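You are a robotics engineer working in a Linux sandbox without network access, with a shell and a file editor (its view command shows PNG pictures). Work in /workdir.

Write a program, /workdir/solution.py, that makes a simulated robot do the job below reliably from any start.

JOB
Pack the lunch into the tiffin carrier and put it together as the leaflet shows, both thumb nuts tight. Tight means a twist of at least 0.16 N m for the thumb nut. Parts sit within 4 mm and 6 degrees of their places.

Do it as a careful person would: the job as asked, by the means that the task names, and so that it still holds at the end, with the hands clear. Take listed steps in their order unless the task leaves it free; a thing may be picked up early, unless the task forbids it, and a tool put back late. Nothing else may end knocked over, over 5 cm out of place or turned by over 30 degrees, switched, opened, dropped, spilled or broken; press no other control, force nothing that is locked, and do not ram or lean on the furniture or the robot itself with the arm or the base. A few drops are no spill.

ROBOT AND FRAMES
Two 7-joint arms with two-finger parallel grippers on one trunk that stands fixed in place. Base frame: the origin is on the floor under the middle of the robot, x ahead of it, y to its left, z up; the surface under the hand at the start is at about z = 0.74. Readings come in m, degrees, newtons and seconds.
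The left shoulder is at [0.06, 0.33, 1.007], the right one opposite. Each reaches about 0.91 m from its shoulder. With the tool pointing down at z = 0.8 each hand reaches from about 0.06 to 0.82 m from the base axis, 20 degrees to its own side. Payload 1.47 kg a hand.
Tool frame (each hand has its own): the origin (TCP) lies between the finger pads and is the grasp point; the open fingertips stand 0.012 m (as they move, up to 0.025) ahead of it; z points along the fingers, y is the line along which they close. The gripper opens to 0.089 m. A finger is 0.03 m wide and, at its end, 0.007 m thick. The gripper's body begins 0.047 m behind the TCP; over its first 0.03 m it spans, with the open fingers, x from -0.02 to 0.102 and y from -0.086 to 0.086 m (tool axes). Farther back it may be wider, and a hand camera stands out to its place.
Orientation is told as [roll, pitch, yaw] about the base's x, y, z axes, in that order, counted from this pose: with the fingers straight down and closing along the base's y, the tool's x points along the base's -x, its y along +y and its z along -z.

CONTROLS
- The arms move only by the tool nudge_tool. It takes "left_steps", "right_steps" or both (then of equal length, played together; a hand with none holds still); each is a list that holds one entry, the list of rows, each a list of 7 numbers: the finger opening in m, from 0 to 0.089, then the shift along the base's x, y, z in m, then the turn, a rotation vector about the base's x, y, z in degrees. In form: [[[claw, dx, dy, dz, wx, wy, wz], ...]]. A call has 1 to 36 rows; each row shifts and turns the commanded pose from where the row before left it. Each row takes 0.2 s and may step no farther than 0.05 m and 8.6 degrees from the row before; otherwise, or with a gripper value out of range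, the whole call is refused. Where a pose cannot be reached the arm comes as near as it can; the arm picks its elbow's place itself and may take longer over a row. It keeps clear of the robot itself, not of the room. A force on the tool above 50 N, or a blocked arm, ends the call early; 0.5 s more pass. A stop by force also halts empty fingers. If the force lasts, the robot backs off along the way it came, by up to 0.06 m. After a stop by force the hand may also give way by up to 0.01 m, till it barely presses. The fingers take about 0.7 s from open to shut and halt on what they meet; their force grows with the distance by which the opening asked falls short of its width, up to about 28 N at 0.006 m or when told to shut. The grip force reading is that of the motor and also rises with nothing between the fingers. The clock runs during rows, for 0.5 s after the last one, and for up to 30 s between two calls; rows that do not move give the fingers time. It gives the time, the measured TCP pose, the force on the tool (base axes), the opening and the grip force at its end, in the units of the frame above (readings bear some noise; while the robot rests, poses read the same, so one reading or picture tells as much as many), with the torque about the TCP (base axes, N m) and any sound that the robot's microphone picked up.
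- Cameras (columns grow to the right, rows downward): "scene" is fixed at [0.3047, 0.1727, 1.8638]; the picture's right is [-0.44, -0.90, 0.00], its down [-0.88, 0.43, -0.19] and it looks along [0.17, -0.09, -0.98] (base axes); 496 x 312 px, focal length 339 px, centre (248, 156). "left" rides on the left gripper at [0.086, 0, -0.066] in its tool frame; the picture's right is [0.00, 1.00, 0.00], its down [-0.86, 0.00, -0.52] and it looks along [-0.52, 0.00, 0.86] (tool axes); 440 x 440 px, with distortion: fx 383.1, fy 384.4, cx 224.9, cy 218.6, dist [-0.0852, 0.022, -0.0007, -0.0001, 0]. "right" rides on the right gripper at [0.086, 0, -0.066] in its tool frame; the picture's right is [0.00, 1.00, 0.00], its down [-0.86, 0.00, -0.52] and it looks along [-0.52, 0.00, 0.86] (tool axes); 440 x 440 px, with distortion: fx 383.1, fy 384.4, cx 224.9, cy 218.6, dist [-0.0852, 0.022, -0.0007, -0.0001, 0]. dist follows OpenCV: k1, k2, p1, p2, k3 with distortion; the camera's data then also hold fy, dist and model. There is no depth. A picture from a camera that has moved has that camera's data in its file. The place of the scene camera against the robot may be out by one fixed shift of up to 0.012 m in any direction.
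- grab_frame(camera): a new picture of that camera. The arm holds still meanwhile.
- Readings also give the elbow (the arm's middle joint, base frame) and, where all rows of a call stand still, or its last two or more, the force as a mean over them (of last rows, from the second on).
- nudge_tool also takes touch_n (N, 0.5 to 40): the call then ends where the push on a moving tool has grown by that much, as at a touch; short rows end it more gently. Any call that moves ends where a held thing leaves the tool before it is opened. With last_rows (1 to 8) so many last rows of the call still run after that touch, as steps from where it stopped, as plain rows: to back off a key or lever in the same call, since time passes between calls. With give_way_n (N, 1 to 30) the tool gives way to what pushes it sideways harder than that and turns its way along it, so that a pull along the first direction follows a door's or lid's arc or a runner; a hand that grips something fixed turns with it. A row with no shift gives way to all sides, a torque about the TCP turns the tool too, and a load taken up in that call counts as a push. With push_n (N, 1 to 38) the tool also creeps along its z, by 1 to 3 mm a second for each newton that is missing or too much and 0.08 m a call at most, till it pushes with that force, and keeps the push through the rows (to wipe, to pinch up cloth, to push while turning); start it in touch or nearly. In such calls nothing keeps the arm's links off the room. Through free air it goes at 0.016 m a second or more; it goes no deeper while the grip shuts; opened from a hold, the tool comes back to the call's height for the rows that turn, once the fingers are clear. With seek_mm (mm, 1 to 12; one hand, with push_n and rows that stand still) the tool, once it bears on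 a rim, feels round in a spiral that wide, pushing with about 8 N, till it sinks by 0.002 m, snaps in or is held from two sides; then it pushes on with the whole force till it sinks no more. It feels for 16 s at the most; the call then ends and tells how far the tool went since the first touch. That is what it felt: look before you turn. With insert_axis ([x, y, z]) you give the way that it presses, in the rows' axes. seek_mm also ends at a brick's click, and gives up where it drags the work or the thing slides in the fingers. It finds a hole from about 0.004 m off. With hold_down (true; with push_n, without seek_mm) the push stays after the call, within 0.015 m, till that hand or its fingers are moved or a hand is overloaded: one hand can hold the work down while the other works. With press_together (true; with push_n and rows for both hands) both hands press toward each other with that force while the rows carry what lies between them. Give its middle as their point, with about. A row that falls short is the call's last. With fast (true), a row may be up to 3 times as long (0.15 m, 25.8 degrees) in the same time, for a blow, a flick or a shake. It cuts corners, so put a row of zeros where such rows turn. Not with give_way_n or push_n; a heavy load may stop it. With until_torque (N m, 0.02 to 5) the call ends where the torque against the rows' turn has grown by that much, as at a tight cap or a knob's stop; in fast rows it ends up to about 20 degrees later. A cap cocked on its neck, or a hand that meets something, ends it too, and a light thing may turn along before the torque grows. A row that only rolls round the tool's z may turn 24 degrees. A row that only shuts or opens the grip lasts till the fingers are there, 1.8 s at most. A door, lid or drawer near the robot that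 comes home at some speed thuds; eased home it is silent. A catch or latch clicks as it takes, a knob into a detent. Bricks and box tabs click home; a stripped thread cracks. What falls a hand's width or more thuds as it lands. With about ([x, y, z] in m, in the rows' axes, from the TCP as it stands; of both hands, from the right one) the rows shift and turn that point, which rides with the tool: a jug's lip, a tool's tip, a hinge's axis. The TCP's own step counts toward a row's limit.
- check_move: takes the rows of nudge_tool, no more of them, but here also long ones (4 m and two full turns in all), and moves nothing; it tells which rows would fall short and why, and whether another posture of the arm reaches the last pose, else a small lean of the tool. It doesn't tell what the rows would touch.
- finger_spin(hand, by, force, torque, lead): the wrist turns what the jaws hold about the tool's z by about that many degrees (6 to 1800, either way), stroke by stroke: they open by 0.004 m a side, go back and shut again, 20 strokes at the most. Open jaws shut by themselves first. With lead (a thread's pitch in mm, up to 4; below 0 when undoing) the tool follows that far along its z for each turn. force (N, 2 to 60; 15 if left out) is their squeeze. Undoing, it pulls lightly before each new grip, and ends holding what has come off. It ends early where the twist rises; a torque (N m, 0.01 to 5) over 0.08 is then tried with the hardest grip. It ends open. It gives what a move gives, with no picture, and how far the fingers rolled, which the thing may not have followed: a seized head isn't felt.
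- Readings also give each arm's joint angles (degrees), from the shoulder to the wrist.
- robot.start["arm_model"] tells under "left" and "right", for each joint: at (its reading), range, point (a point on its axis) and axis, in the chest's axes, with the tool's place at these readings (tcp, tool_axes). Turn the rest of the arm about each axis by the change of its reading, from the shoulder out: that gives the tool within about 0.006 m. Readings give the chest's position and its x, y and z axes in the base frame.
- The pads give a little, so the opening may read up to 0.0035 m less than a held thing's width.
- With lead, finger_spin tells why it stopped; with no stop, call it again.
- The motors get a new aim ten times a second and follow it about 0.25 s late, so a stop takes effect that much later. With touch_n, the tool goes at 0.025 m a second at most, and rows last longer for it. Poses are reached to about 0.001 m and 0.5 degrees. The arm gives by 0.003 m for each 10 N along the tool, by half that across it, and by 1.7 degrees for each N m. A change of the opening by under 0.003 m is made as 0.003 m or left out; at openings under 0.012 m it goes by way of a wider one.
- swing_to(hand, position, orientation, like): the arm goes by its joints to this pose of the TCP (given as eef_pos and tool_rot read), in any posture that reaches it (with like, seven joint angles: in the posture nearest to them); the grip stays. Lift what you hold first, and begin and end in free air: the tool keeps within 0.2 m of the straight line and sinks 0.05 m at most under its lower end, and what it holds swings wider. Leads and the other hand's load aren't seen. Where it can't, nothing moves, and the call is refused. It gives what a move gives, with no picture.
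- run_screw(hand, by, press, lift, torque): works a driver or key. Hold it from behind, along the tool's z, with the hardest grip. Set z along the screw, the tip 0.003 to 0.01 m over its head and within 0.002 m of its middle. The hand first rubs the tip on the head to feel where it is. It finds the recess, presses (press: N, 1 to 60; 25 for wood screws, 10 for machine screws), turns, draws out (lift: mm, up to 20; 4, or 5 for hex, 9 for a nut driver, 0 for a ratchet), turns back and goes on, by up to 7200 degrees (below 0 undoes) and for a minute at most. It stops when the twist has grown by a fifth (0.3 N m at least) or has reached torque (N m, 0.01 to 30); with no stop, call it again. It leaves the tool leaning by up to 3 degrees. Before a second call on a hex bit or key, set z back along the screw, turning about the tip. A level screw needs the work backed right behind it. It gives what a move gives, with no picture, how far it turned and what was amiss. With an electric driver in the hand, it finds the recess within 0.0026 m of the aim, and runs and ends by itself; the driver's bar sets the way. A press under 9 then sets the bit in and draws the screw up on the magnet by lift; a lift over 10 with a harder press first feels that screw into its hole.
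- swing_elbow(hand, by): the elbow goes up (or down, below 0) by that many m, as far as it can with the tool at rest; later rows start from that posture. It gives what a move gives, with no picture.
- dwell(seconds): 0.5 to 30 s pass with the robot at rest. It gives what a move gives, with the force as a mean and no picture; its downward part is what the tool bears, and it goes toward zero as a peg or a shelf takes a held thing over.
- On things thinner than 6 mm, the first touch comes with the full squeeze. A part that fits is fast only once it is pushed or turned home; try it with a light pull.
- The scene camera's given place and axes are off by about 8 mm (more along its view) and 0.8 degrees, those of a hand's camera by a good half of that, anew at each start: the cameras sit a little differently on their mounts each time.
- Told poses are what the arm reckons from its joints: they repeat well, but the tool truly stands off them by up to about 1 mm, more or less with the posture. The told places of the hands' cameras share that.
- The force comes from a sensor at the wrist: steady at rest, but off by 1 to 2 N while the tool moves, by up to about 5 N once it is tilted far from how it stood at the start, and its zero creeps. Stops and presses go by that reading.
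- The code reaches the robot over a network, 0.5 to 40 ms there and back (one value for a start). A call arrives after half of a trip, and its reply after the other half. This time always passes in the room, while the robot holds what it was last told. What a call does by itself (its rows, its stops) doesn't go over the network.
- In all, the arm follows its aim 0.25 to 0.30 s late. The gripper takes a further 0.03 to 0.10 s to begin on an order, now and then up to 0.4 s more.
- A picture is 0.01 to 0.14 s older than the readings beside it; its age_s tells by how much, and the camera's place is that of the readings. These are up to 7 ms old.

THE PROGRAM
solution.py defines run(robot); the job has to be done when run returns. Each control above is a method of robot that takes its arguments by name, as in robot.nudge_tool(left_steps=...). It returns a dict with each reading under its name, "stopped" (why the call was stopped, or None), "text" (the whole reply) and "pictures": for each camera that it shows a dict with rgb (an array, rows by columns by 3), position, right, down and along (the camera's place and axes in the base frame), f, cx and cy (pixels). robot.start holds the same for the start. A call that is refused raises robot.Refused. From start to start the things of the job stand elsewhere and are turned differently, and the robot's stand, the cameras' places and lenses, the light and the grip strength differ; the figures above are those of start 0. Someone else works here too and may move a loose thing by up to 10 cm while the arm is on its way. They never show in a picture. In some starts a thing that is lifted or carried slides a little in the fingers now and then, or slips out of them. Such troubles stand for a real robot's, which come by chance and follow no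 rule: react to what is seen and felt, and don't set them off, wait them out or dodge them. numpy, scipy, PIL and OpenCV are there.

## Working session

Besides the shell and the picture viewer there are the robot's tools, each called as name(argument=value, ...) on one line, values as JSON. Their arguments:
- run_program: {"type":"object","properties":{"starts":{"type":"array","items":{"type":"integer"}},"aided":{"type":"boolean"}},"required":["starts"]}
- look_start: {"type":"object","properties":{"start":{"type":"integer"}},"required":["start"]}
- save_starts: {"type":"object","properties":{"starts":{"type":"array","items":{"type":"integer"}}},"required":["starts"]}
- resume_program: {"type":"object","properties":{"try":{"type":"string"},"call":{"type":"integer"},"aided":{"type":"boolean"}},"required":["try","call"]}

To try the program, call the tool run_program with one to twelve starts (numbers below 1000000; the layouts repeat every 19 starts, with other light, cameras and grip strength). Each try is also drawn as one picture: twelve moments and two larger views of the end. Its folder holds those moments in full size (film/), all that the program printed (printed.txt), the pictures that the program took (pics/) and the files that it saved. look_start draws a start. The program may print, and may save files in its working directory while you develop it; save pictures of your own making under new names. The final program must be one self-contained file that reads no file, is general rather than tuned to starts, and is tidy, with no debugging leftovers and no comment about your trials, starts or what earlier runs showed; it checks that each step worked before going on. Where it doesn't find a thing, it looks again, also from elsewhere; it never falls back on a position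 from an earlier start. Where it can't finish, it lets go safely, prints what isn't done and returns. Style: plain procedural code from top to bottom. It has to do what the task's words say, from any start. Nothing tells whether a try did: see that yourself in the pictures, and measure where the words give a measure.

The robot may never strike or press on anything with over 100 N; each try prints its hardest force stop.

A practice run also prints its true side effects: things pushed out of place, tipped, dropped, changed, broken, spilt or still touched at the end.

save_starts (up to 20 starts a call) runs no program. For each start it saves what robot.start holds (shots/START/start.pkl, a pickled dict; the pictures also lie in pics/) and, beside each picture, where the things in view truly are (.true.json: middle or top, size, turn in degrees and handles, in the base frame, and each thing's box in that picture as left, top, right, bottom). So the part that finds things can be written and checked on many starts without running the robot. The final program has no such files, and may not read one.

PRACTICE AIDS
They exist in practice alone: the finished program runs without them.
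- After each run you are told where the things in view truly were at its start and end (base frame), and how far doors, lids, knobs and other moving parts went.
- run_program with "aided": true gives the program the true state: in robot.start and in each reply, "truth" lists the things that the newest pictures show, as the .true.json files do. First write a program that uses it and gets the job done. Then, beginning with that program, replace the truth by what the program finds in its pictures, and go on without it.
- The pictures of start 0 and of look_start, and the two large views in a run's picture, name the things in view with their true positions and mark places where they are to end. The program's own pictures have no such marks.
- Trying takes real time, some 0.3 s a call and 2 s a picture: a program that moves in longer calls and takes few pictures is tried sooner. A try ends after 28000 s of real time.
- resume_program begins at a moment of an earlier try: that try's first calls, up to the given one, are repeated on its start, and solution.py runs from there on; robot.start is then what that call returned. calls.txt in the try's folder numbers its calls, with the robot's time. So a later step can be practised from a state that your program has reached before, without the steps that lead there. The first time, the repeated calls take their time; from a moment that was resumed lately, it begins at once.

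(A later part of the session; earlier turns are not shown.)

```bash
cd /workdir && ls && wc -l src/*.py && cat mk.sh && cat src/a_base.py
```

```text
__pycache__
dev.py
g1.py
g2.py
geo.py
kin.py
lay.py
lib0.py
mk.sh
mont.py
mount7.pkl
mounts.pkl
o0
o1
pics
runs
shots
solution.py
src
start0
t2.py
t_c.py
t_cal.py
t_col.py
t_d.py
t_e.py
t_g.py
t_m.py
t_p2.py
t_plan.py
t_shape.py
t_sv.py
test_assembly.py
v
vis0.py
  342 src/a_base.py
   59 src/b_camera.py
  203 src/c_edges.py
  226 src/d_find.py
  110 src/e_look.py
  194 src/f_handle.py
  284 src/g_job.py
   61 src/z_collect.py
   72 src/z_debug.py
 1551 total
#!/bin/bash
cd /workdir; cat src/a_base.py src/b_camera.py src/c_edges.py src/d_find.py src/e_look.py src/f_handle.py src/g_job.py "$@" > solution.py; python -m py_compile solution.py && wc -l solution.py
"""Packs the lunch into the tiffin carrier and assembles it in the order of the leaflet.

Poses are 4x4 matrices in the base frame. A part's own frame has its origin in the middle of its
underside, z up and x along the line of the rods (for food: along the direction that the jaws do not close in).
"""
import itertools

import cv2
import numpy as np
from scipy.signal import fftconvolve
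from scipy.spatial.transform import Rotation

HANDS = ("left", "right")
SIDE = {"left": 1, "right": -1}
SHOULDER = {hand: np.array([0.06, 0.33 * SIDE[hand], 1.007]) for hand in HANDS}
TABLE = 0.74
BOARD_THICKNESS = 0.01
TRAVEL_HEIGHT = 1.0
IDLE_OPENING = 0.089
CAMERA = np.array([0.086, 0.0, -0.066])
SIGHT = np.array([-0.42, 0.0, 0.907])
ROD_OFFSET = 0.077
ROD_TOP = 0.1965
UP = np.array([0.0, 0.0, 1.0])
SEATS = {  # the parts in the leaflet's order, with the height of each one's underside over that of the frame
    "green tier": 0.005, "parcel 1": 0.012, "parcel 2": 0.012, "yellow tier": 0.053, "red pot": 0.06, "blue pot": 0.06,
    "pink tier": 0.101, "noodles": 0.108, "lid": 0.147, "handle": 0.143, "nut 1": 0.183, "nut 2": 0.183}

STATE = {"opening": {}, "mount": {hand: np.zeros(8) for hand in HANDS}, "gains": {hand: np.ones(3) for hand in HANDS},
         "packed": {}, "boards": [], "wall": -0.475, "fixtures": np.zeros((0, 3))}
PLACES = {}


class Setback(Exception):
    """A step did not work; the caller may try it again."""


# ---------------------------------------------------------------- geometry

def shift(x=0.0, y=0.0, z=0.0):
    pose = np.eye(4)
    pose[:3, 3] = x, y, z
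    return pose


def turn(x=0.0, y=0.0, z=0.0):
    """Pose turned by a rotation vector in degrees."""
    pose = np.eye(4)
    pose[:3, :3] = cv2.Rodrigues(np.radians([x, y, z]))[0]
    return pose


def varied(pose, change):
    return pose @ shift(*change[:3]) @ turn(*change[3:])


def tool(point, heading, lean=0.0):
    """Tool pose with the camera on the side `heading`; `lean` points the fingers to that side."""
    return shift(*point) @ turn(z=heading) @ turn(x=180) @ turn(y=lean)


def apply(pose, points):
    return points @ pose[:3, :3].T + pose[:3, 3]


def inverse(pose):
    return np.linalg.inv(pose)


def heading_of(vector):
    return np.degrees(np.arctan2(vector[1], vector[0]))


def tilt_of(pose):
    return np.degrees(np.arccos(np.clip(pose[2, 2], -1, 1)))


def rotation_between(start, end):
    return Rotation.from_matrix(end[:3, :3] @ start[:3, :3].T).as_rotvec(degrees=True)


def length(vector):
    return np.linalg.norm(vector, axis=-1)


def ring(radius, z, count=24, x=0.0):
    angle = np.arange(count) * 2 * np.pi / count
    return np.c_[x + radius * np.cos(angle), radius * np.sin(angle), np.full(count, z)]


def corners(box):
    return np.array(list(itertools.product(*np.reshape(box, (3, 2)))))


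def rectangle(size, z=0.0):
    return np.array([(x * size[0] / 2, y * size[1] / 2, z) for x, y in ((1, 1), (1, -1), (-1, -1), (-1, 1))])


# ---------------------------------------------------------------- shapes

def stacked(*layers):
    return np.vstack(layers)


def both_ends(points):
    return np.vstack([points + (ROD_OFFSET, 0, 0), points - (ROD_OFFSET, 0, 0)])


SHAPES = {
    "frame": stacked(ring(0.061, 0.0, 48), both_ends(ring(0.01, 0.005, 8)),
                     *[both_ends(ring(0.003, z, 4)) for z in np.linspace(0.01, ROD_TOP, 24)]),
    "tier": stacked(*[ring(0.062, z, 64) for z in (0.0, 0.018, 0.035, 0.052)], both_ends(ring(0.009, 0.041, 8))),
    "parcel": stacked(*[corners([-0.019, 0.019, -0.026, 0.026, 0, 0.028]) * (a, b, 1) for a in (0, 1) for b in (0, 0.5, 1)]),
    "pot": stacked(ring(0.02, 0.0), ring(0.021, 0.023), ring(0.021, 0.031)),
    "noodles": stacked(*[ring(0.0265, z) * (1.66, 1, 1) for z in (0.0, 0.015, 0.03)]),
    "lid": stacked(ring(0.057, 0.0), ring(0.0622, 0.009, 48), ring(0.04, 0.014), ring(0.0104, 0.029, 8)),
    "handle": stacked(*[both_ends(ring(0.009, z, 8)) for z in (0.0, 0.02, 0.04)],
                      *[corners([x, x, -0.008, 0.008, 0.04, 0.076 if abs(x) < 0.045 else 0.04]) for x in np.arange(-0.07, 0.071, 0.01)]),
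    "nut": stacked(ring(0.007, 0.0, 16), ring(0.012, 0.0045), ring(0.012, 0.014)),
}


def kind_of(name):
    return next(word for word in name.split() if word in SHAPES)


def sort_of(name):
    return name.rstrip(" 12")


def middle(name, pose):
    return apply(pose, SHAPES[kind_of(name)][:, 2].max() / 2 * UP)


def cloud_of(name):
    return apply(PLACES[name], SHAPES[kind_of(name)])


def top_part():
    """The uppermost round part of the carrier as it stands."""
    return ["frame", *[name for name in STATE["packed"] if kind_of(name) in ("tier", "lid")]][-1]


def fingertip(opening):
    """How far the fingertips stand ahead of the TCP."""
    return 0.025 - 0.013 * (opening / 0.089) ** 3.1


def finger_boxes(opening):
    tip, inner = fingertip(opening), opening / 2
    layers = [(0.015, 0.007, tip - 0.010, tip), (0.015, 0.014, tip - 0.036, tip - 0.010),
              (0.015, 0.03, tip - 0.06, tip - 0.036), (0.01, 0.05, -0.1, tip - 0.06)]
    return [[-x, x, *sorted((side * inner, side * (inner + y))), back, front] for x, y, back, front in layers for side in (1, -1)]


def gripper_boxes(opening):
    """Boxes (x from, x to, y from, y to, z from, z to) round fingers, body, camera, its strut and the wrist."""
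    return np.array(finger_boxes(opening) + [
        [-0.025, 0.025, -0.052, 0.052, -0.08, -0.045], [-0.056, 0.038, -0.052, 0.052, -0.15, -0.078],
        [0.073, 0.109, -0.013, 0.013, -0.095, -0.059], [0.037, 0.085, -0.006, 0.006, -0.125, -0.085],
        [-0.05, 0.05, -0.05, 0.05, -0.3, -0.15]])


# ---------------------------------------------------------------- room to move in

def ground_height(points, margin=0.0):
    """Height of what bears a thing at each point (table, board or the carrier's top), with the boards grown by a margin."""
    height = np.full(len(points), TABLE)
    for pose, size in STATE["boards"]:
        local = apply(inverse(pose), points)[:, :2]
        height[(np.abs(local) < size / 2 + margin).all(axis=1)] = TABLE + BOARD_THICKNESS
    if STATE["packed"]:
        top = PLACES[top_part()]
        height[length(points[:, :2] - top[:2, 3]) < 0.062] = top[2, 3] + (0.013 if top_part() == "lid" else 0.007)
    return height


def obstacles(*ignored):
    return np.vstack([cloud_of(name) for name in PLACES if name not in ignored] + [STATE["fixtures"]])


def clearance(pose, opening, cloud):
    """Distance from the gripper to the nearest point of a cloud, 0.03 at the most."""
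    local = apply(inverse(pose), cloud)
    local = local[(np.abs(local[:, :2]) < 0.14).all(axis=1) & (local[:, 2] < 0.055)][:, None]
    boxes = gripper_boxes(opening)
    return length(np.maximum(np.maximum(boxes[:, ::2] - local, local - boxes[:, 1::2]), 0)).min(initial=0.03)


def posture(hand, pose):
    """Joint angles with the arm in an upright plane, and the distance from shoulder to wrist."""
    upper, fore = 0.2977, 0.3512
    z = pose[:3, 2]
    flange = pose[:3, 3] - 0.247 * z - SHOULDER[hand]
    azimuth = np.arctan2(flange[1], flange[0])
    outward = np.array([np.cos(azimuth), np.sin(azimuth), 0])
    across = np.cross([-outward[1], outward[0], 0], z)
    across = -across / length(across)
    wrist = flange - 0.076 * across
    span = length(wrist)
    bend = np.arccos(np.clip((span ** 2 - upper ** 2 - fore ** 2) / (2 * upper * fore), -1, 1))
    shoulder = np.arctan2(wrist @ outward, wrist[2]) - np.arctan2(fore * np.sin(bend), upper + fore * np.cos(bend)) - np.radians(10.16)
    elbow = bend + np.radians(22.93)
    pitch = np.arctan2(z @ outward, z[2]) % (2 * np.pi) - shoulder - elbow
    roll = np.arctan2(np.cross(across, pose[:3, 0]) @ z, across @ pose[:3, 0])
    return np.degrees([-SIDE[hand] * azimuth, shoulder, 0, elbow, 0, pitch, -SIDE[hand] * roll]), span


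def reachable(hand, pose):
    """True if the arm gets there neither stretched nor folded, and with its elbow off the wall."""
    joints, span = posture(hand, pose)
    elbow_out = -0.295 * np.sin(np.radians(joints[1])) * np.sin(np.radians(joints[0]))
    elbow_room = min(0.15, -0.455 - STATE["wall"]) if hand == "right" else 0.15
    return 0.25 < span < 0.638 and joints[1] > -55 and elbow_out < elbow_room and joints[3] < 172 and abs(joints[6]) < 160


# ---------------------------------------------------------------- moving

def command(name, **arguments):
    robot = STATE["robot"]
    try:
        STATE["reading"] = getattr(robot, name)(**arguments)
    except robot.Refused as refusal:
        raise Setback(f"{name} was refused: {refusal}")
    return STATE["reading"]["stopped"]


def tool_pose(hand):
    reading = STATE["reading"]
    pose = shift(*reading[hand + "_eef_pos"])
    pose[:3, :3] = Rotation.from_euler("xyz", reading[hand + "_tool_rot"], degrees=True).as_matrix()
    return pose @ turn(y=180)


def gap(hand):
    return STATE["reading"][hand + "_finger_gap"]


def play(hand, steps, **options):
    """Runs steps (shift and turn) with the hand's present opening; tells why they stopped, if they did."""
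    rows = [[float(value) for value in (STATE["opening"][hand], *step)] for step in steps]
    for first in range(0, len(rows), 36):
        stopped = command("nudge_tool", **{hand + "_steps": [rows[first:first + 36]]}, **options)
        if stopped:
            return stopped
    return None


def set_opening(hand, opening):
    STATE["opening"][hand] = opening
    play(hand, [np.zeros(6)] * 2)


def move(hand, goal, step=0.035, **options):
    """Straight move that ends at rest."""
    now = tool_pose(hand)
    change = np.r_[goal[:3, 3] - now[:3, 3], rotation_between(now, goal)]
    count = int(max(1, np.ceil(length(change[:3]) / step), np.ceil(length(change[3:]) / 7)))
    return play(hand, [change / count] * count + [np.zeros(6)], **options)


def settle(hand, goal):
    """Moves to a pose as exactly as the arm can."""
    for _ in range(4):
        if move(hand, goal, step=0.02):
            raise Setback(f"the {hand} hand met something")
        play(hand, [np.zeros(6)])
        if length(tool_pose(hand)[:3, 3] - goal[:3, 3]) < 0.0004 and length(rotation_between(tool_pose(hand), goal)) < 0.25:
            return


def swing(hand, goal):
    angles = Rotation.from_matrix((goal @ turn(y=180))[:3, :3]).as_euler("xyz", degrees=True)
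    stopped = command("swing_to", hand=hand, position=goal[:3, 3].tolist(), orientation=angles.tolist(),
                      like=posture(hand, goal)[0].tolist())
    if length(tool_pose(hand)[:3, 3] - goal[:3, 3]) > 0.01:
        raise Setback(f"the {hand} arm did not arrive: {stopped}")


def above(hand, pose, height):
    """The pose raised to a height, and moved toward the shoulder or away from it if the arm needs that."""
    raised = shift(z=max(0.0, height - pose[2, 3])) @ pose
    outward = (raised[:3, 3] - SHOULDER[hand]) * (1, 1, 0)
    options = (shift(*(way * outward / length(outward))) @ raised for way in sorted(np.arange(-30, 31) * 0.005, key=abs))
    return next((option for option in options if reachable(hand, option)), raised)


def rise(hand, height=TRAVEL_HEIGHT):
    for level in (tool_pose(hand)[2, 3] + 0.04, tool_pose(hand)[2, 3] + 0.12, height):
        if tool_pose(hand)[2, 3] < height - 0.005:
            move(hand, above(hand, tool_pose(hand), min(level, height)))


def park_pose(hand):
    return tool((0.36, 0.5, 1.08), 30) if hand == "left" else tool((0.38, -0.33, 1.08), 0)


def park(hand):
    if length(tool_pose(hand)[:3, 3] - park_pose(hand)[:3, 3]) > 0.01:
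        rise(hand)
        swing(hand, park_pose(hand))


def other(hand):
    return HANDS[hand == "left"]


def travel(hand, goal, height=TRAVEL_HEIGHT):
    """Goes up, across over everything on the table, and down to the goal."""
    park(other(hand))
    rise(hand, height)
    swing(hand, above(hand, goal, height))
    if goal[2, 3] < height and move(hand, goal):
        raise Setback(f"the {hand} hand met something on its way down")


def view_poses(hand, target, count, distances=(), leans=(0, 15, 30, 45), first=0):
    """Reachable tool poses that show the target unhidden from well spread directions."""
    cloud = obstacles()
    screens = cloud[length(cloud - target) > 0.03] - target
    options = []
    for heading, lean in itertools.product(range(first, first + 360, 20), leans):
        pose = tool((0, 0, 0), heading, lean)
        ray, eye = pose[:3, :3] @ SIGHT, pose[:3, :3] @ CAMERA
        lowest = max(0.16, (TRAVEL_HEIGHT + 0.001 + eye[2] - target[2]) / -ray[2])
        hidden = ((screens @ ray < 0) & (length(np.cross(screens, ray)) < 0.012)).sum() > 2
        for distance in distances or (lowest,):
            pose = tool(target - ray * distance - eye, heading, lean)
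            inside = SIDE[hand] * (pose[1, 3] - 0.25 * pose[1, 2]) < max(SIDE[hand] * target[1] + 0.03, 0.33)
            if inside and reachable(hand, pose) and clearance(pose, IDLE_OPENING, cloud) > 0.025:
                joints = posture(hand, pose)[0]
                effort = lean / 200 + abs(joints[6]) / 900 + hidden
                options.append((pose, np.r_[ray, 0.2 * pose[:3, 0], 4 * distance * bool(distances)], effort, joints[6]))
    if len(options) < count:
        raise Setback(f"the {hand} camera cannot be brought to see {target.round(2)}")
    pairs = itertools.combinations(options, 2)
    chosen = list(max(pairs, key=lambda pair: min(0.7, length(pair[0][1] - pair[1][1])) - pair[0][2] - pair[1][2]))
    while len(chosen) < count:
        chosen.append(max(options, key=lambda option: min(length(option[1] - c[1]) for c in chosen) - option[2]))
    chosen.sort(key=lambda option: option[3] * (1 if STATE["reading"][hand + "_joint angles"][6] < 0 else -1))
    return [option[0] for option in chosen]
```

```bash
cd /workdir && cat src/f_handle.py
```

```text
# ---------------------------------------------------------------- taking and putting down

def wall_spot(angle, heading):
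    return 0.0595 * np.cos(np.radians(angle)), 0.0595 * np.sin(np.radians(angle)), 0.045, heading


GRIPS = {  # spots held (x, y, z, heading; the part's axes), how far behind them the TCP stands, width, squeeze
    "frame": (((ROD_OFFSET, 0, 0.1845, 90), (ROD_OFFSET, 0, 0.1845, -90)), 0.0, 0.006, 0.006),
    "tier": ((wall_spot(63, -27), wall_spot(-63, 27)), 0.014, 0.006, 0.006),
    "parcel": (((0, 0, 0.016, 0),), 0.016, 0.052, 0.003), "noodles": (((0, 0, 0.015, 0),), 0.014, 0.053, 0.003),
    "pot": (((0, 0, 0.025, 0),), 0.0155, 0.042, 0.003), "lid": (((0, 0, 0.023, 0),), 0.015, 0.021, 0.021),
    "handle": (((0, 0, 0.0683, 0),), 0.014, 0.0155, 0.0155), "nut": (((0, 0, 0.009, 0),), 0.02, 0.024, 0.024)}
SLANTS = {  # leans and rolls of the tool with which a part can go straight into the carrier
    "noodles": ((8, 0),), "handle": ((0, 0), (0, 12), (0, -12), (0, 24), (0, -24))}
TIPPING_LEAN = 45


def spare_room(name):
    return 0.012 if kind_of(name) == "nut" else 0.018


def grasps(name):
    """Ways to hold a part as it lies: its pose (turned where it is symmetric), the tool's, the width, the use and a cost."""
    kind, pose = kind_of(name), PLACES[name]
    spots, depth, width, _ = GRIPS[kind]

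    def grasp(base, spot, lean, roll):
        return base @ tool(spot[:3], spot[3], lean) @ turn(x=roll) @ shift(np.clip(lean / 30, -1, 1) * 0.006 * (kind == "nut"), 0, -depth)
    if tilt_of(pose) > 45:
        first = heading_of(-pose[:3, 2]) if tilt_of(pose) < 135 else heading_of(pose[:3, 0])
        for heading, lean in itertools.product((0,) if tilt_of(pose) < 135 else range(0, 360, 30 if kind in ROUND else 180), (TIPPING_LEAN, 0, 15, -15)):
            hold = grasp(shift(*middle(name, pose)), (0, 0, 0, first + heading), lean, 0)
            yield pose, hold, np.ptp(cloud_of(name) @ hold[:3, 1]), "tip" if lean == TIPPING_LEAN else "turn", float(lean != TIPPING_LEAN)
        return
    for angle, spot in itertools.product(range(0, 360, 15 if kind in ROUND else 180), spots):
        part = pose @ turn(z=angle)
        for lean, roll in SLANTS.get(kind, ((0, 0),)):
            yield part, grasp(part, spot, lean, roll), width, "fit", abs(roll) / 60
        for lean in (15, -15, 30):
            yield part, grasp(part, spot, lean, 0), width, "move", 0.3 + abs(lean) / 100
        for lean in (0, 15, -15, 30) * (kind == "parcel"):
            yield part, grasp(part, (*spot[:3], 90), lean, 0), 0.038, "move", 0.4 + abs(lean) / 100


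def sinking(pose, opening):
    """How far the fingertips would reach under the height that they have to keep over the ground."""
    tips = np.vstack([apply(pose, corners(box)) for width in (opening, opening - 0.012) for box in finger_boxes(max(width, 0))[:2]])
    return (ground_height(tips, 0.003) + 0.0015 - tips[:, 2]).max()


def approach(hand, pose):
    """The way down to a pose: from travel height, by a place to look from, and along the fingers at last."""
    near = pose @ shift(z=-0.03)
    hover = above(hand, near, near[2, 3] + 0.055)
    return [above(hand, hover, TRAVEL_HEIGHT), hover, near, pose]


def effort(hand, pose, opening, cloud):
    """What it costs to go to a pose; infinite if the arm cannot or the gripper would touch something."""
    if not (reachable(hand, pose) and reachable(hand, pose @ shift(z=-0.03))):
        return np.inf
    way = approach(hand, pose)
    room = min(clearance(start + share * (end - start), opening, cloud) for start, end in zip(way, way[1:]) for share in (0.33, 0.67, 1))
    joints, span = posture(hand, pose)
    if room < 0.004 or not reachable(hand, way[0]):
        return np.inf
    return 30 * max(0, 0.016 - room) + abs(joints[6]) / 900 + 3 * max(0, span - 0.58) + 2 * length((way[0] - pose)[:2, 3])


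def holds(name, hands):
    """The feasible ways to take a part, cheapest first."""
    cloud, options = obstacles(name), []
    for part, pose, width, use, cost in grasps(name):
        lift = max(0.0, sinking(pose, width + spare_room(name)))
        pose = shift(z=lift) @ pose
        for hand in hands if lift < 0.0045 else ():
            options.append({"name": name, "hand": hand, "part": part, "grip": inverse(part) @ pose, "width": width, "use": use,
                            "cost": cost + 60 * lift + effort(hand, pose, width + spare_room(name), cloud)})
    return sorted([option for option in options if option["cost"] < np.inf], key=lambda option: option["cost"])


def holding(hand):
    return gap(hand) > STATE["opening"][hand] + 0.0005 and STATE["reading"][hand + "_grip_force"] > 1.2


def check_hold(hold):
    if not holding(hold["hand"]) or abs(gap(hold["hand"]) - hold["width"] + 0.001) > 0.004:
        raise Setback(f"the {hold['name']} is not held as it should be")


def carry_height(hold):
    """Height of the TCP at which the held part passes over the rods, or the frame over all the rest."""
    under = (hold["part"] @ hold["grip"])[2, 3] - apply(hold["part"], SHAPES[kind_of(hold["name"])])[:, 2].min()
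    return max(TRAVEL_HEIGHT, under + (0.84 if hold["name"] == "frame" else PLACES["frame"][2, 3] + ROD_TOP + 0.012))


def take(hold, views):
    """Takes a part after a last look from just above it; gives up, and tells so, if the part has moved."""
    name, hand = hold["name"], hold["hand"]
    opening = hold["width"] + spare_room(name)
    travel(hand, approach(hand, hold["part"] @ hold["grip"])[1])
    views = prepared(name, views + [take_picture(hand)], middle(name, hold["part"]))
    if tilt_of(hold["part"]) < 0.1:
        pose = fit_edges(views, hold["part"], edges_of(name), LEVEL / 3, (6, 4, 3, 2.5))
    else:
        pose = fit_edges(views, hold["part"], edges_of(name), FREE / 3, (6, 4, 3, 2.5))
    if match(name, views[-1:], pose) < 0.3:
        return False
    hold["part"] = PLACES[name] = pose
    *_, near, grasp = approach(hand, pose @ hold["grip"])
    set_opening(hand, opening)
    if move(hand, near, step=0.005, touch_n=6) or move(hand, grasp, step=0.003, touch_n=4):
        raise Setback(f"the fingers met something at the {name}")
    settle(hand, grasp)
    hold["grip"] = inverse(pose) @ tool_pose(hand)
    set_opening(hand, hold["width"] + 0.003)
    set_opening(hand, max(0.0, hold["width"] - GRIPS[kind_of(name)][3]))
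    STATE["hold"] = hold
    check_hold(hold)
    rise(hand, carry_height(hold))
    check_hold(hold)
    return True


def let_go(hold):
    """Opens the fingers a little and draws them off the part."""
    hand = hold["hand"]
    PLACES[hold["name"]] = tool_pose(hand) @ inverse(hold["grip"])
    set_opening(hand, hold["width"] + (0.006 if kind_of(hold["name"]) in ("parcel", "pot") else 0.011))
    play(hand, [np.zeros(6)] * 2)
    STATE["hold"] = None
    move(hand, tool_pose(hand) @ shift(z=-0.03), step=0.01)
    rise(hand)
    set_opening(hand, IDLE_OPENING)


def lower(hand, distance, force=2.5):
    """Goes down until a touch; returns the distance that was left."""
    end = shift(z=-distance) @ tool_pose(hand)
    for left, step in ((0.008, 0.004), (0.0, 0.001)):
        drop = tool_pose(hand)[2, 3] - end[2, 3] - left
        count = int(np.ceil(drop / step))
        if count > 0 and play(hand, [np.r_[0, 0, -drop / count, 0, 0, 0]] * count + [np.zeros(6)], touch_n=force):
            break
    return tool_pose(hand)[2, 3] - end[2, 3]


def put_down(hold, goal):
    hand = hold["hand"]
    pose = goal @ hold["grip"]
    travel(hand, approach(hand, pose)[1], carry_height(hold))
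    check_hold(hold)
    settle(hand, shift(z=0.02) @ pose)
    if lower(hand, 0.02 if kind_of(hold["name"]) in TINTS else 0.023) > 0.012:
        raise Setback(f"the {hold['name']} came down on something")
    let_go(hold)


def level_spots(radius):
    """Spots on the boards, between them and on to the wall where a thing of some radius stands level."""
    outline = np.vstack([apply(pose, rectangle(size)) for pose, size in STATE["boards"]])[:, :2]
    at_wall = [(x, STATE["wall"]) for x, _ in outline[np.argsort(outline[:, 1])[:2]]]
    hull = cv2.convexHull(np.vstack([outline, at_wall]).astype(np.float32))
    grid = ground_grid(*TABLE_AREA)[::8, ::8].reshape(-1, 2)
    spots = np.array([(x, y, 0) for x, y in grid.tolist() if cv2.pointPolygonTest(hull, (x, y), True) > radius])
    spots[:, 2] = ground_height(spots, radius)
    return spots[spots[:, 2] == ground_height(spots, -radius)]


def distance_to(spots, cloud):
    return length(spots[:, None, :2] - cloud[:, :2]).min(axis=1)


def free_rest(hold, keep_clear):
    """A pose in which to set a held part down with room round it: level, or tipped up if it has fallen over."""
    name, hand = hold["name"], hold["hand"]
    radius = length(SHAPES[kind_of(name)][:, :2]).max()
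    cloud, spots = obstacles(name), level_spots(min(radius, 0.04) + 0.012)
    room = np.minimum(distance_to(spots, cloud) - radius, distance_to(spots, keep_clear) - max(0.13, radius + 0.09))
    reach = {side: length((spots - SHOULDER[side])[:, :2]) for side in HANDS}
    cost = 8 * np.maximum(0, 0.06 - room) + np.abs(reach[hand] - 0.52) + np.maximum(0, reach[other(hand)] - 0.66) / 2
    attitude = turn(z=-heading_of((hold["part"] @ hold["grip"])[:3, 0])) @ hold["part"] if hold["use"] in ("tip", "turn") else np.eye(4)
    attitude = turn(y=TIPPING_LEAN + 30) @ attitude if hold["use"] == "tip" else attitude
    for spot in spots[np.argsort(cost + 9 * (room < 0.012))][:min(80, (room >= 0.012).sum())]:
        options = []
        for angle in (0,) if hold["use"] == "turn" else range(0, 360, 30):
            goal = resting(name, spot, turn(z=heading_of(spot - SHOULDER[hand]) + angle) @ attitude)
            goal = shift(z=max(0.0, sinking(goal @ hold["grip"], hold["width"] + 0.012))) @ goal
            options.append((effort(hand, goal @ hold["grip"], hold["width"] + 0.012, cloud), angle, goal))
        if min(options)[0] < np.inf:
            return min(options)[2]
    return None
```

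```bash
cd /workdir && cat src/g_job.py
```

```text
# ---------------------------------------------------------------- putting parts in

HOPS = [(0, 0, 0)] + [hop for size in (1, 2) for hop in (
    *[(*point[:2], 0) for point in ring(0.0012 * size, 0, 6)], (0, 0.0006 * size, 0.45 * size), (0, -0.0006 * size, 0.45 * size),
    (0, 0.0006 * size, -0.45 * size), (0, -0.0006 * size, -0.45 * size))]
HOLE_HEIGHT = {"tier": 0.036, "handle": 0.0, "nut": 0.0}
SIDEWAYS = {"parcel": 0.0285, "pot": 0.028, "nut": ROD_OFFSET}
TIGHT = 0.21


def seats(name):
    """The free places for a part, in the frame's axes."""
    kind = kind_of(name)
    taken = [seat[:3, 3] for other, seat in STATE["packed"].items() if kind_of(other) == kind and kind in SIDEWAYS]
    places = [turn(z=angle) @ shift(SIDEWAYS.get(kind, 0.0), 0, SEATS[name]) for angle in (0, 180)]
    places = [place for place in places if all(length(place[:3, 3] - spot) > 0.03 for spot in taken)]
    return [place @ turn(z=angle) for place in places for angle in (range(0, 360, 30) if kind in ("lid", "nut") else (0,))]


def best_seat(hold):
    """The place that the hand serves most easily with this grip, or None."""
    options = []
    for seat in seats(hold["name"]):
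        pose = PLACES["frame"] @ seat @ hold["grip"]
        if reachable(hold["hand"], pose) and reachable(hold["hand"], shift(z=max(0.0, carry_height(hold) - pose[2, 3])) @ pose):
            options.append((abs(posture(hold["hand"], pose)[0][6]) + 300 * length((pose[:3, 3] - PLACES[hold["name"]][:3, 3])[:2]), seat))
    return min(options, key=lambda option: option[0])[1] if options else None


def plan(name, hands, keep_clear=None):
    """A way to take a part and where to bring it: to its seat if one grip serves for that, else to a free spot."""
    options = holds(name, hands)
    for hold in options if keep_clear is None else ():
        seat = best_seat(hold) if hold["use"] == "fit" else None
        if seat is not None:
            return hold, seat, None
    for hold in options[:12]:
        rest = free_rest(hold, np.vstack([PLACES["frame"][:3, 3], *([] if keep_clear is None else [keep_clear])]))
        if rest is not None:
            return hold, None, rest
    raise Setback(f"there is no way to take the {name}")


def measure_hold(hold):
    """Sees how the part sits in the fingers, and that the carrier is still there."""
    name, hand = hold["name"], hold["hand"]
    check_hold(hold)
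    view = take_picture(hand)
    start = view["tool"] @ inverse(hold["grip"])
    views = prepared(name, [view], start[:3, 3] + 0.03 * view["tool"][:3, 0] * (kind_of(name) in ("tier", "lid", "handle")) + 0.02 * UP) or [view]
    firm = fit_edges(views, start, edges_of(name), np.array([0.002, 0.001, 0, 0, 0, 1.5]), (14, 8, 6, 4, 3))
    slid = fit_edges(views, start, edges_of(name), FREE, (30, 14, 8, 6, 4, 3))
    pose = max((firm, 0.12), (slid, 0.0), key=lambda fit: match(name, views, fit[0]) + fit[1])[0]
    if match(name, views, pose) > 0.3:
        hold["grip"] = inverse(pose) @ view["tool"]
    return view


def thread_on(hold, goal):
    """Brings the holes of a part onto the rods, trying round about if it stands on their tips."""
    hand = hold["hand"]
    entry = shift(z=ROD_TOP - SEATS[hold["name"]] - HOLE_HEIGHT[kind_of(hold["name"])] + 0.005)
    travel(hand, shift(z=0.01) @ entry @ goal @ hold["grip"], carry_height(hold))
    for x, y, angle in HOPS:
        measure_hold(hold)
        settle(hand, entry @ goal @ shift(x, y) @ turn(z=angle) @ hold["grip"])
        if lower(hand, 0.0095) < 0.002:
            return
        move(hand, shift(z=0.007) @ tool_pose(hand))
    raise Setback(f"the {hold['name']} does not go onto the rods")


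def height_left(hold, goal):
    return tool_pose(hold["hand"])[2, 3] - (goal @ hold["grip"])[2, 3]


def slide_home(hold, goal):
    """Lowers a part onto its seat; where it catches on the way, the hand gives way to the side."""
    hand = hold["hand"]
    for x, y, _ in HOPS[:7]:
        move(hand, shift(x / 2, y / 2) @ tool_pose(hand))
        lower(hand, height_left(hold, goal) + 0.003, 5)
        if height_left(hold, goal) < 0.002:
            return
        move(hand, shift(-x / 2, -y / 2, 0.002) @ tool_pose(hand))
    raise Setback(f"the {hold['name']} does not go down onto its seat")


def lay_in(hold, goal):
    """Lays food or the lid in from above; a parcel goes in a little rolled, so that the camera's strut passes the rod."""
    name, hand = hold["name"], hold["hand"]
    if kind_of(name) == "parcel":
        goal = goal @ shift(z=0.0165) @ turn(x=7) @ shift(z=-0.014)
    travel(hand, shift(z=0.06) @ goal @ hold["grip"], carry_height(hold))
    measure_hold(hold)
    settle(hand, shift(z=0.05 if name != "lid" else 0.012) @ goal @ hold["grip"])
    if name == "lid":
        slide_home(hold, goal)
    elif lower(hand, height_left(hold, goal) + 0.002 * (kind_of(name) == "pot")) > 0.006:
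        raise Setback(f"the {name} does not go into its tier")


def spin_tight(hand):
    for _ in range(6):
        stopped = command("finger_spin", hand=hand, by=1800, lead=1.0, torque=TIGHT, force=15)
        STATE["opening"][hand] = gap(hand)
        if stopped:
            break
    if "torque asked for" not in str(stopped):
        raise Setback(f"the nut did not come tight: {stopped}")


def screw_on(hold, goal):
    hand = hold["hand"]
    lower(hand, height_left(hold, goal) - 0.003, 2.5)
    set_opening(hand, 0.03)
    STATE["hold"] = None
    nut = tool_pose(hand) @ inverse(hold["grip"])
    settle(hand, tool((*nut[:2, 3], nut[2, 3] + 0.029), heading_of(tool_pose(hand)[:3, 0])))
    spin_tight(hand)
    move(hand, shift(z=0.03) @ tool_pose(hand), step=0.01)
    rise(hand)
    set_opening(hand, IDLE_OPENING)


def confirm(name, seat, hand):
    """Checks in new pictures that a part sits at its place, and notes it as packed."""
    STATE["packed"][name] = seat
    try:
        views = measure_carrier(hand)
        goal = PLACES["frame"] @ seat
        views = prepared(name, views, middle(name, goal))
        pose = fit_edges(views, goal, edges_of(name), LEVEL if kind_of(name) in TINTS else FREE, (8, 6, 4, 3, 2.5))
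        miss = inverse(goal) @ pose
        turned = 0 if kind_of(name) in ROUND else abs(heading_of(miss[:3, 0]))
        if match(name, views, pose) < 0.35 or length(miss[:3, 3]) > 0.004 or max(turned, tilt_of(miss)) > 6:
            raise Setback(f"the {name} does not sit at its place")
    except Setback:
        del STATE["packed"][name]
        raise


def install(name):
    """Brings a part to its place in the carrier, by way of a free spot if it needs another grip."""
    for _ in range(6):
        hand = plan(name, HANDS)[0]["hand"]
        measure_carrier(hand)
        views = look_at(hand, name)
        hold, seat, rest = plan(name, HANDS)
        if hold["hand"] != hand or not take(hold, views):
            continue
        if seat is None:
            put_down(hold, rest)
            continue
        goal = PLACES["frame"] @ seat
        if kind_of(name) in HOLE_HEIGHT:
            thread_on(hold, goal)
        if kind_of(name) == "nut":
            screw_on(hold, goal)
        else:
            (slide_home if kind_of(name) in HOLE_HEIGHT else lay_in)(hold, goal)
            let_go(hold)
        return confirm(name, seat, hand)
    raise Setback(f"the {name} could not be taken in a useful way")


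# ---------------------------------------------------------------- making room

def workable(pose):
    """True if both hands can serve a carrier that stands at this pose."""
    return all(reachable(hand, tool(apply(pose, np.array([side * ROD_OFFSET, 0, 0.26])), heading_of(side * pose[:3, 0])))
               and reachable(hand, tool(pose[:3, 3] + 0.29 * UP, heading_of(pose[:3, 0]) + 90 * side + 90))
               for hand in HANDS for side in (1, -1))


def in_the_way(spot):
    return [name for name in SEATS if distance_to(spot[None], cloud_of(name))[0] < 0.09 or length((middle(name, PLACES[name]) - spot)[:2]) < 0.125]


def work_place():
    """Where the carrier is best put together: within the reach of both hands, with as little as may be to move for it."""
    options = []
    poses = [PLACES["frame"]] + [shift(*spot) @ turn(z=90 + np.clip(350 * spot[1], -35, 35)) for spot in level_spots(0.07)]
    for pose in poses:
        reach = max(length((pose[:3, 3] - SHOULDER[hand])[:2]) for hand in HANDS)
        if reach < 0.68:
            moves = sum(1 if kind_of(name) in ("parcel", "pot", "nut", "noodles") else 2.5 for name in in_the_way(pose[:3, 3]))
            options.append((moves + (pose is not PLACES["frame"]) + 20 * max(0, reach - 0.57) + 9 * (not workable(pose)), pose))
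    return min(options, key=lambda option: option[0])[1]


def set_aside(name, spot):
    for _ in range(4):
        if name not in in_the_way(spot):
            return
        hand = plan(name, HANDS, spot)[0]["hand"]
        views = look_at(hand, name)
        hold, _, rest = plan(name, HANDS, spot)
        if hold["hand"] == hand and take(hold, views):
            put_down(hold, rest)
    raise Setback(f"the {name} is still in the way")


def frame_move(goal):
    """A grip on a rod with which the frame can be brought to a pose, and that pose (or the same turned about)."""
    cloud = obstacles("frame")
    options = [(hold["cost"] + effort(hold["hand"], end @ hold["grip"], 0.024, cloud), hold, end)
               for hold in holds("frame", HANDS) for end in (goal, goal @ turn(z=180))]
    cost, hold, end = min(options, key=lambda option: option[0], default=(np.inf, None, None))
    if cost == np.inf:
        raise Setback("there is no way to move the frame")
    return hold, end


def stand_frame():
    """Stands the frame where both hands can work on it, with room round it."""
    goal = work_place()
    moving = goal is not PLACES["frame"]
    for name in in_the_way(goal[:3, 3]):
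        set_aside(name, goal[:3, 3])
    if moving:
        views = look_at(frame_move(goal)[0]["hand"], "frame")
        hold, end = frame_move(goal)
        if not take(hold, views):
            raise Setback("the frame has moved")
        put_down(hold, end)


# ---------------------------------------------------------------- the job

def free_hands():
    """Sets down what is held, and lifts both hands clear."""
    hold = STATE.get("hold")
    if hold and holding(hold["hand"]):
        rise(hold["hand"], carry_height(hold))
        rest = free_rest(hold, PLACES["frame"][None, :3, 3]) if hold["name"] != "frame" else None
        put_down(hold, hold["part"] if rest is None else rest)
    STATE["hold"] = None
    for hand in HANDS:
        set_opening(hand, min(IDLE_OPENING, max(gap(hand) + 0.006, 0.015)))
        rise(hand)
        set_opening(hand, IDLE_OPENING)


def take_stock(round_number):
    """Looks over the whole table again, from a little elsewhere each time."""
    views = survey(0.015 * (round_number % 3 - 1))
    map_table(views)
    if STATE["packed"]:
        find_carrier(views, TABLE_AREA)
    find_loose_parts(views)


def persist(step, *arguments):
    """Does a step; after a setback it frees the hands, looks round and tries again."""
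    for attempt in range(5):
        try:
            if attempt:
                free_hands()
            if attempt and step is not explore:
                take_stock(attempt)
            return step(*arguments)
        except Setback as setback:
            print(f"Setback: {setback}.")
    raise Setback(f"gave up after {attempt + 1} attempts")


def run(robot):
    STATE.update(robot=robot, reading=robot.start, hold=None)
    for hand in HANDS:
        set_opening(hand, IDLE_OPENING)
    try:
        persist(explore)
        persist(stand_frame)
        for name in SEATS:
            persist(install, name)
        print("The carrier is packed and both nuts are tight.")
    except Setback as setback:
        print(f"Not done ({setback}):", ", ".join(name for name in SEATS if name not in STATE["packed"]))
    free_hands()
    for hand in HANDS:
        park(hand)
```

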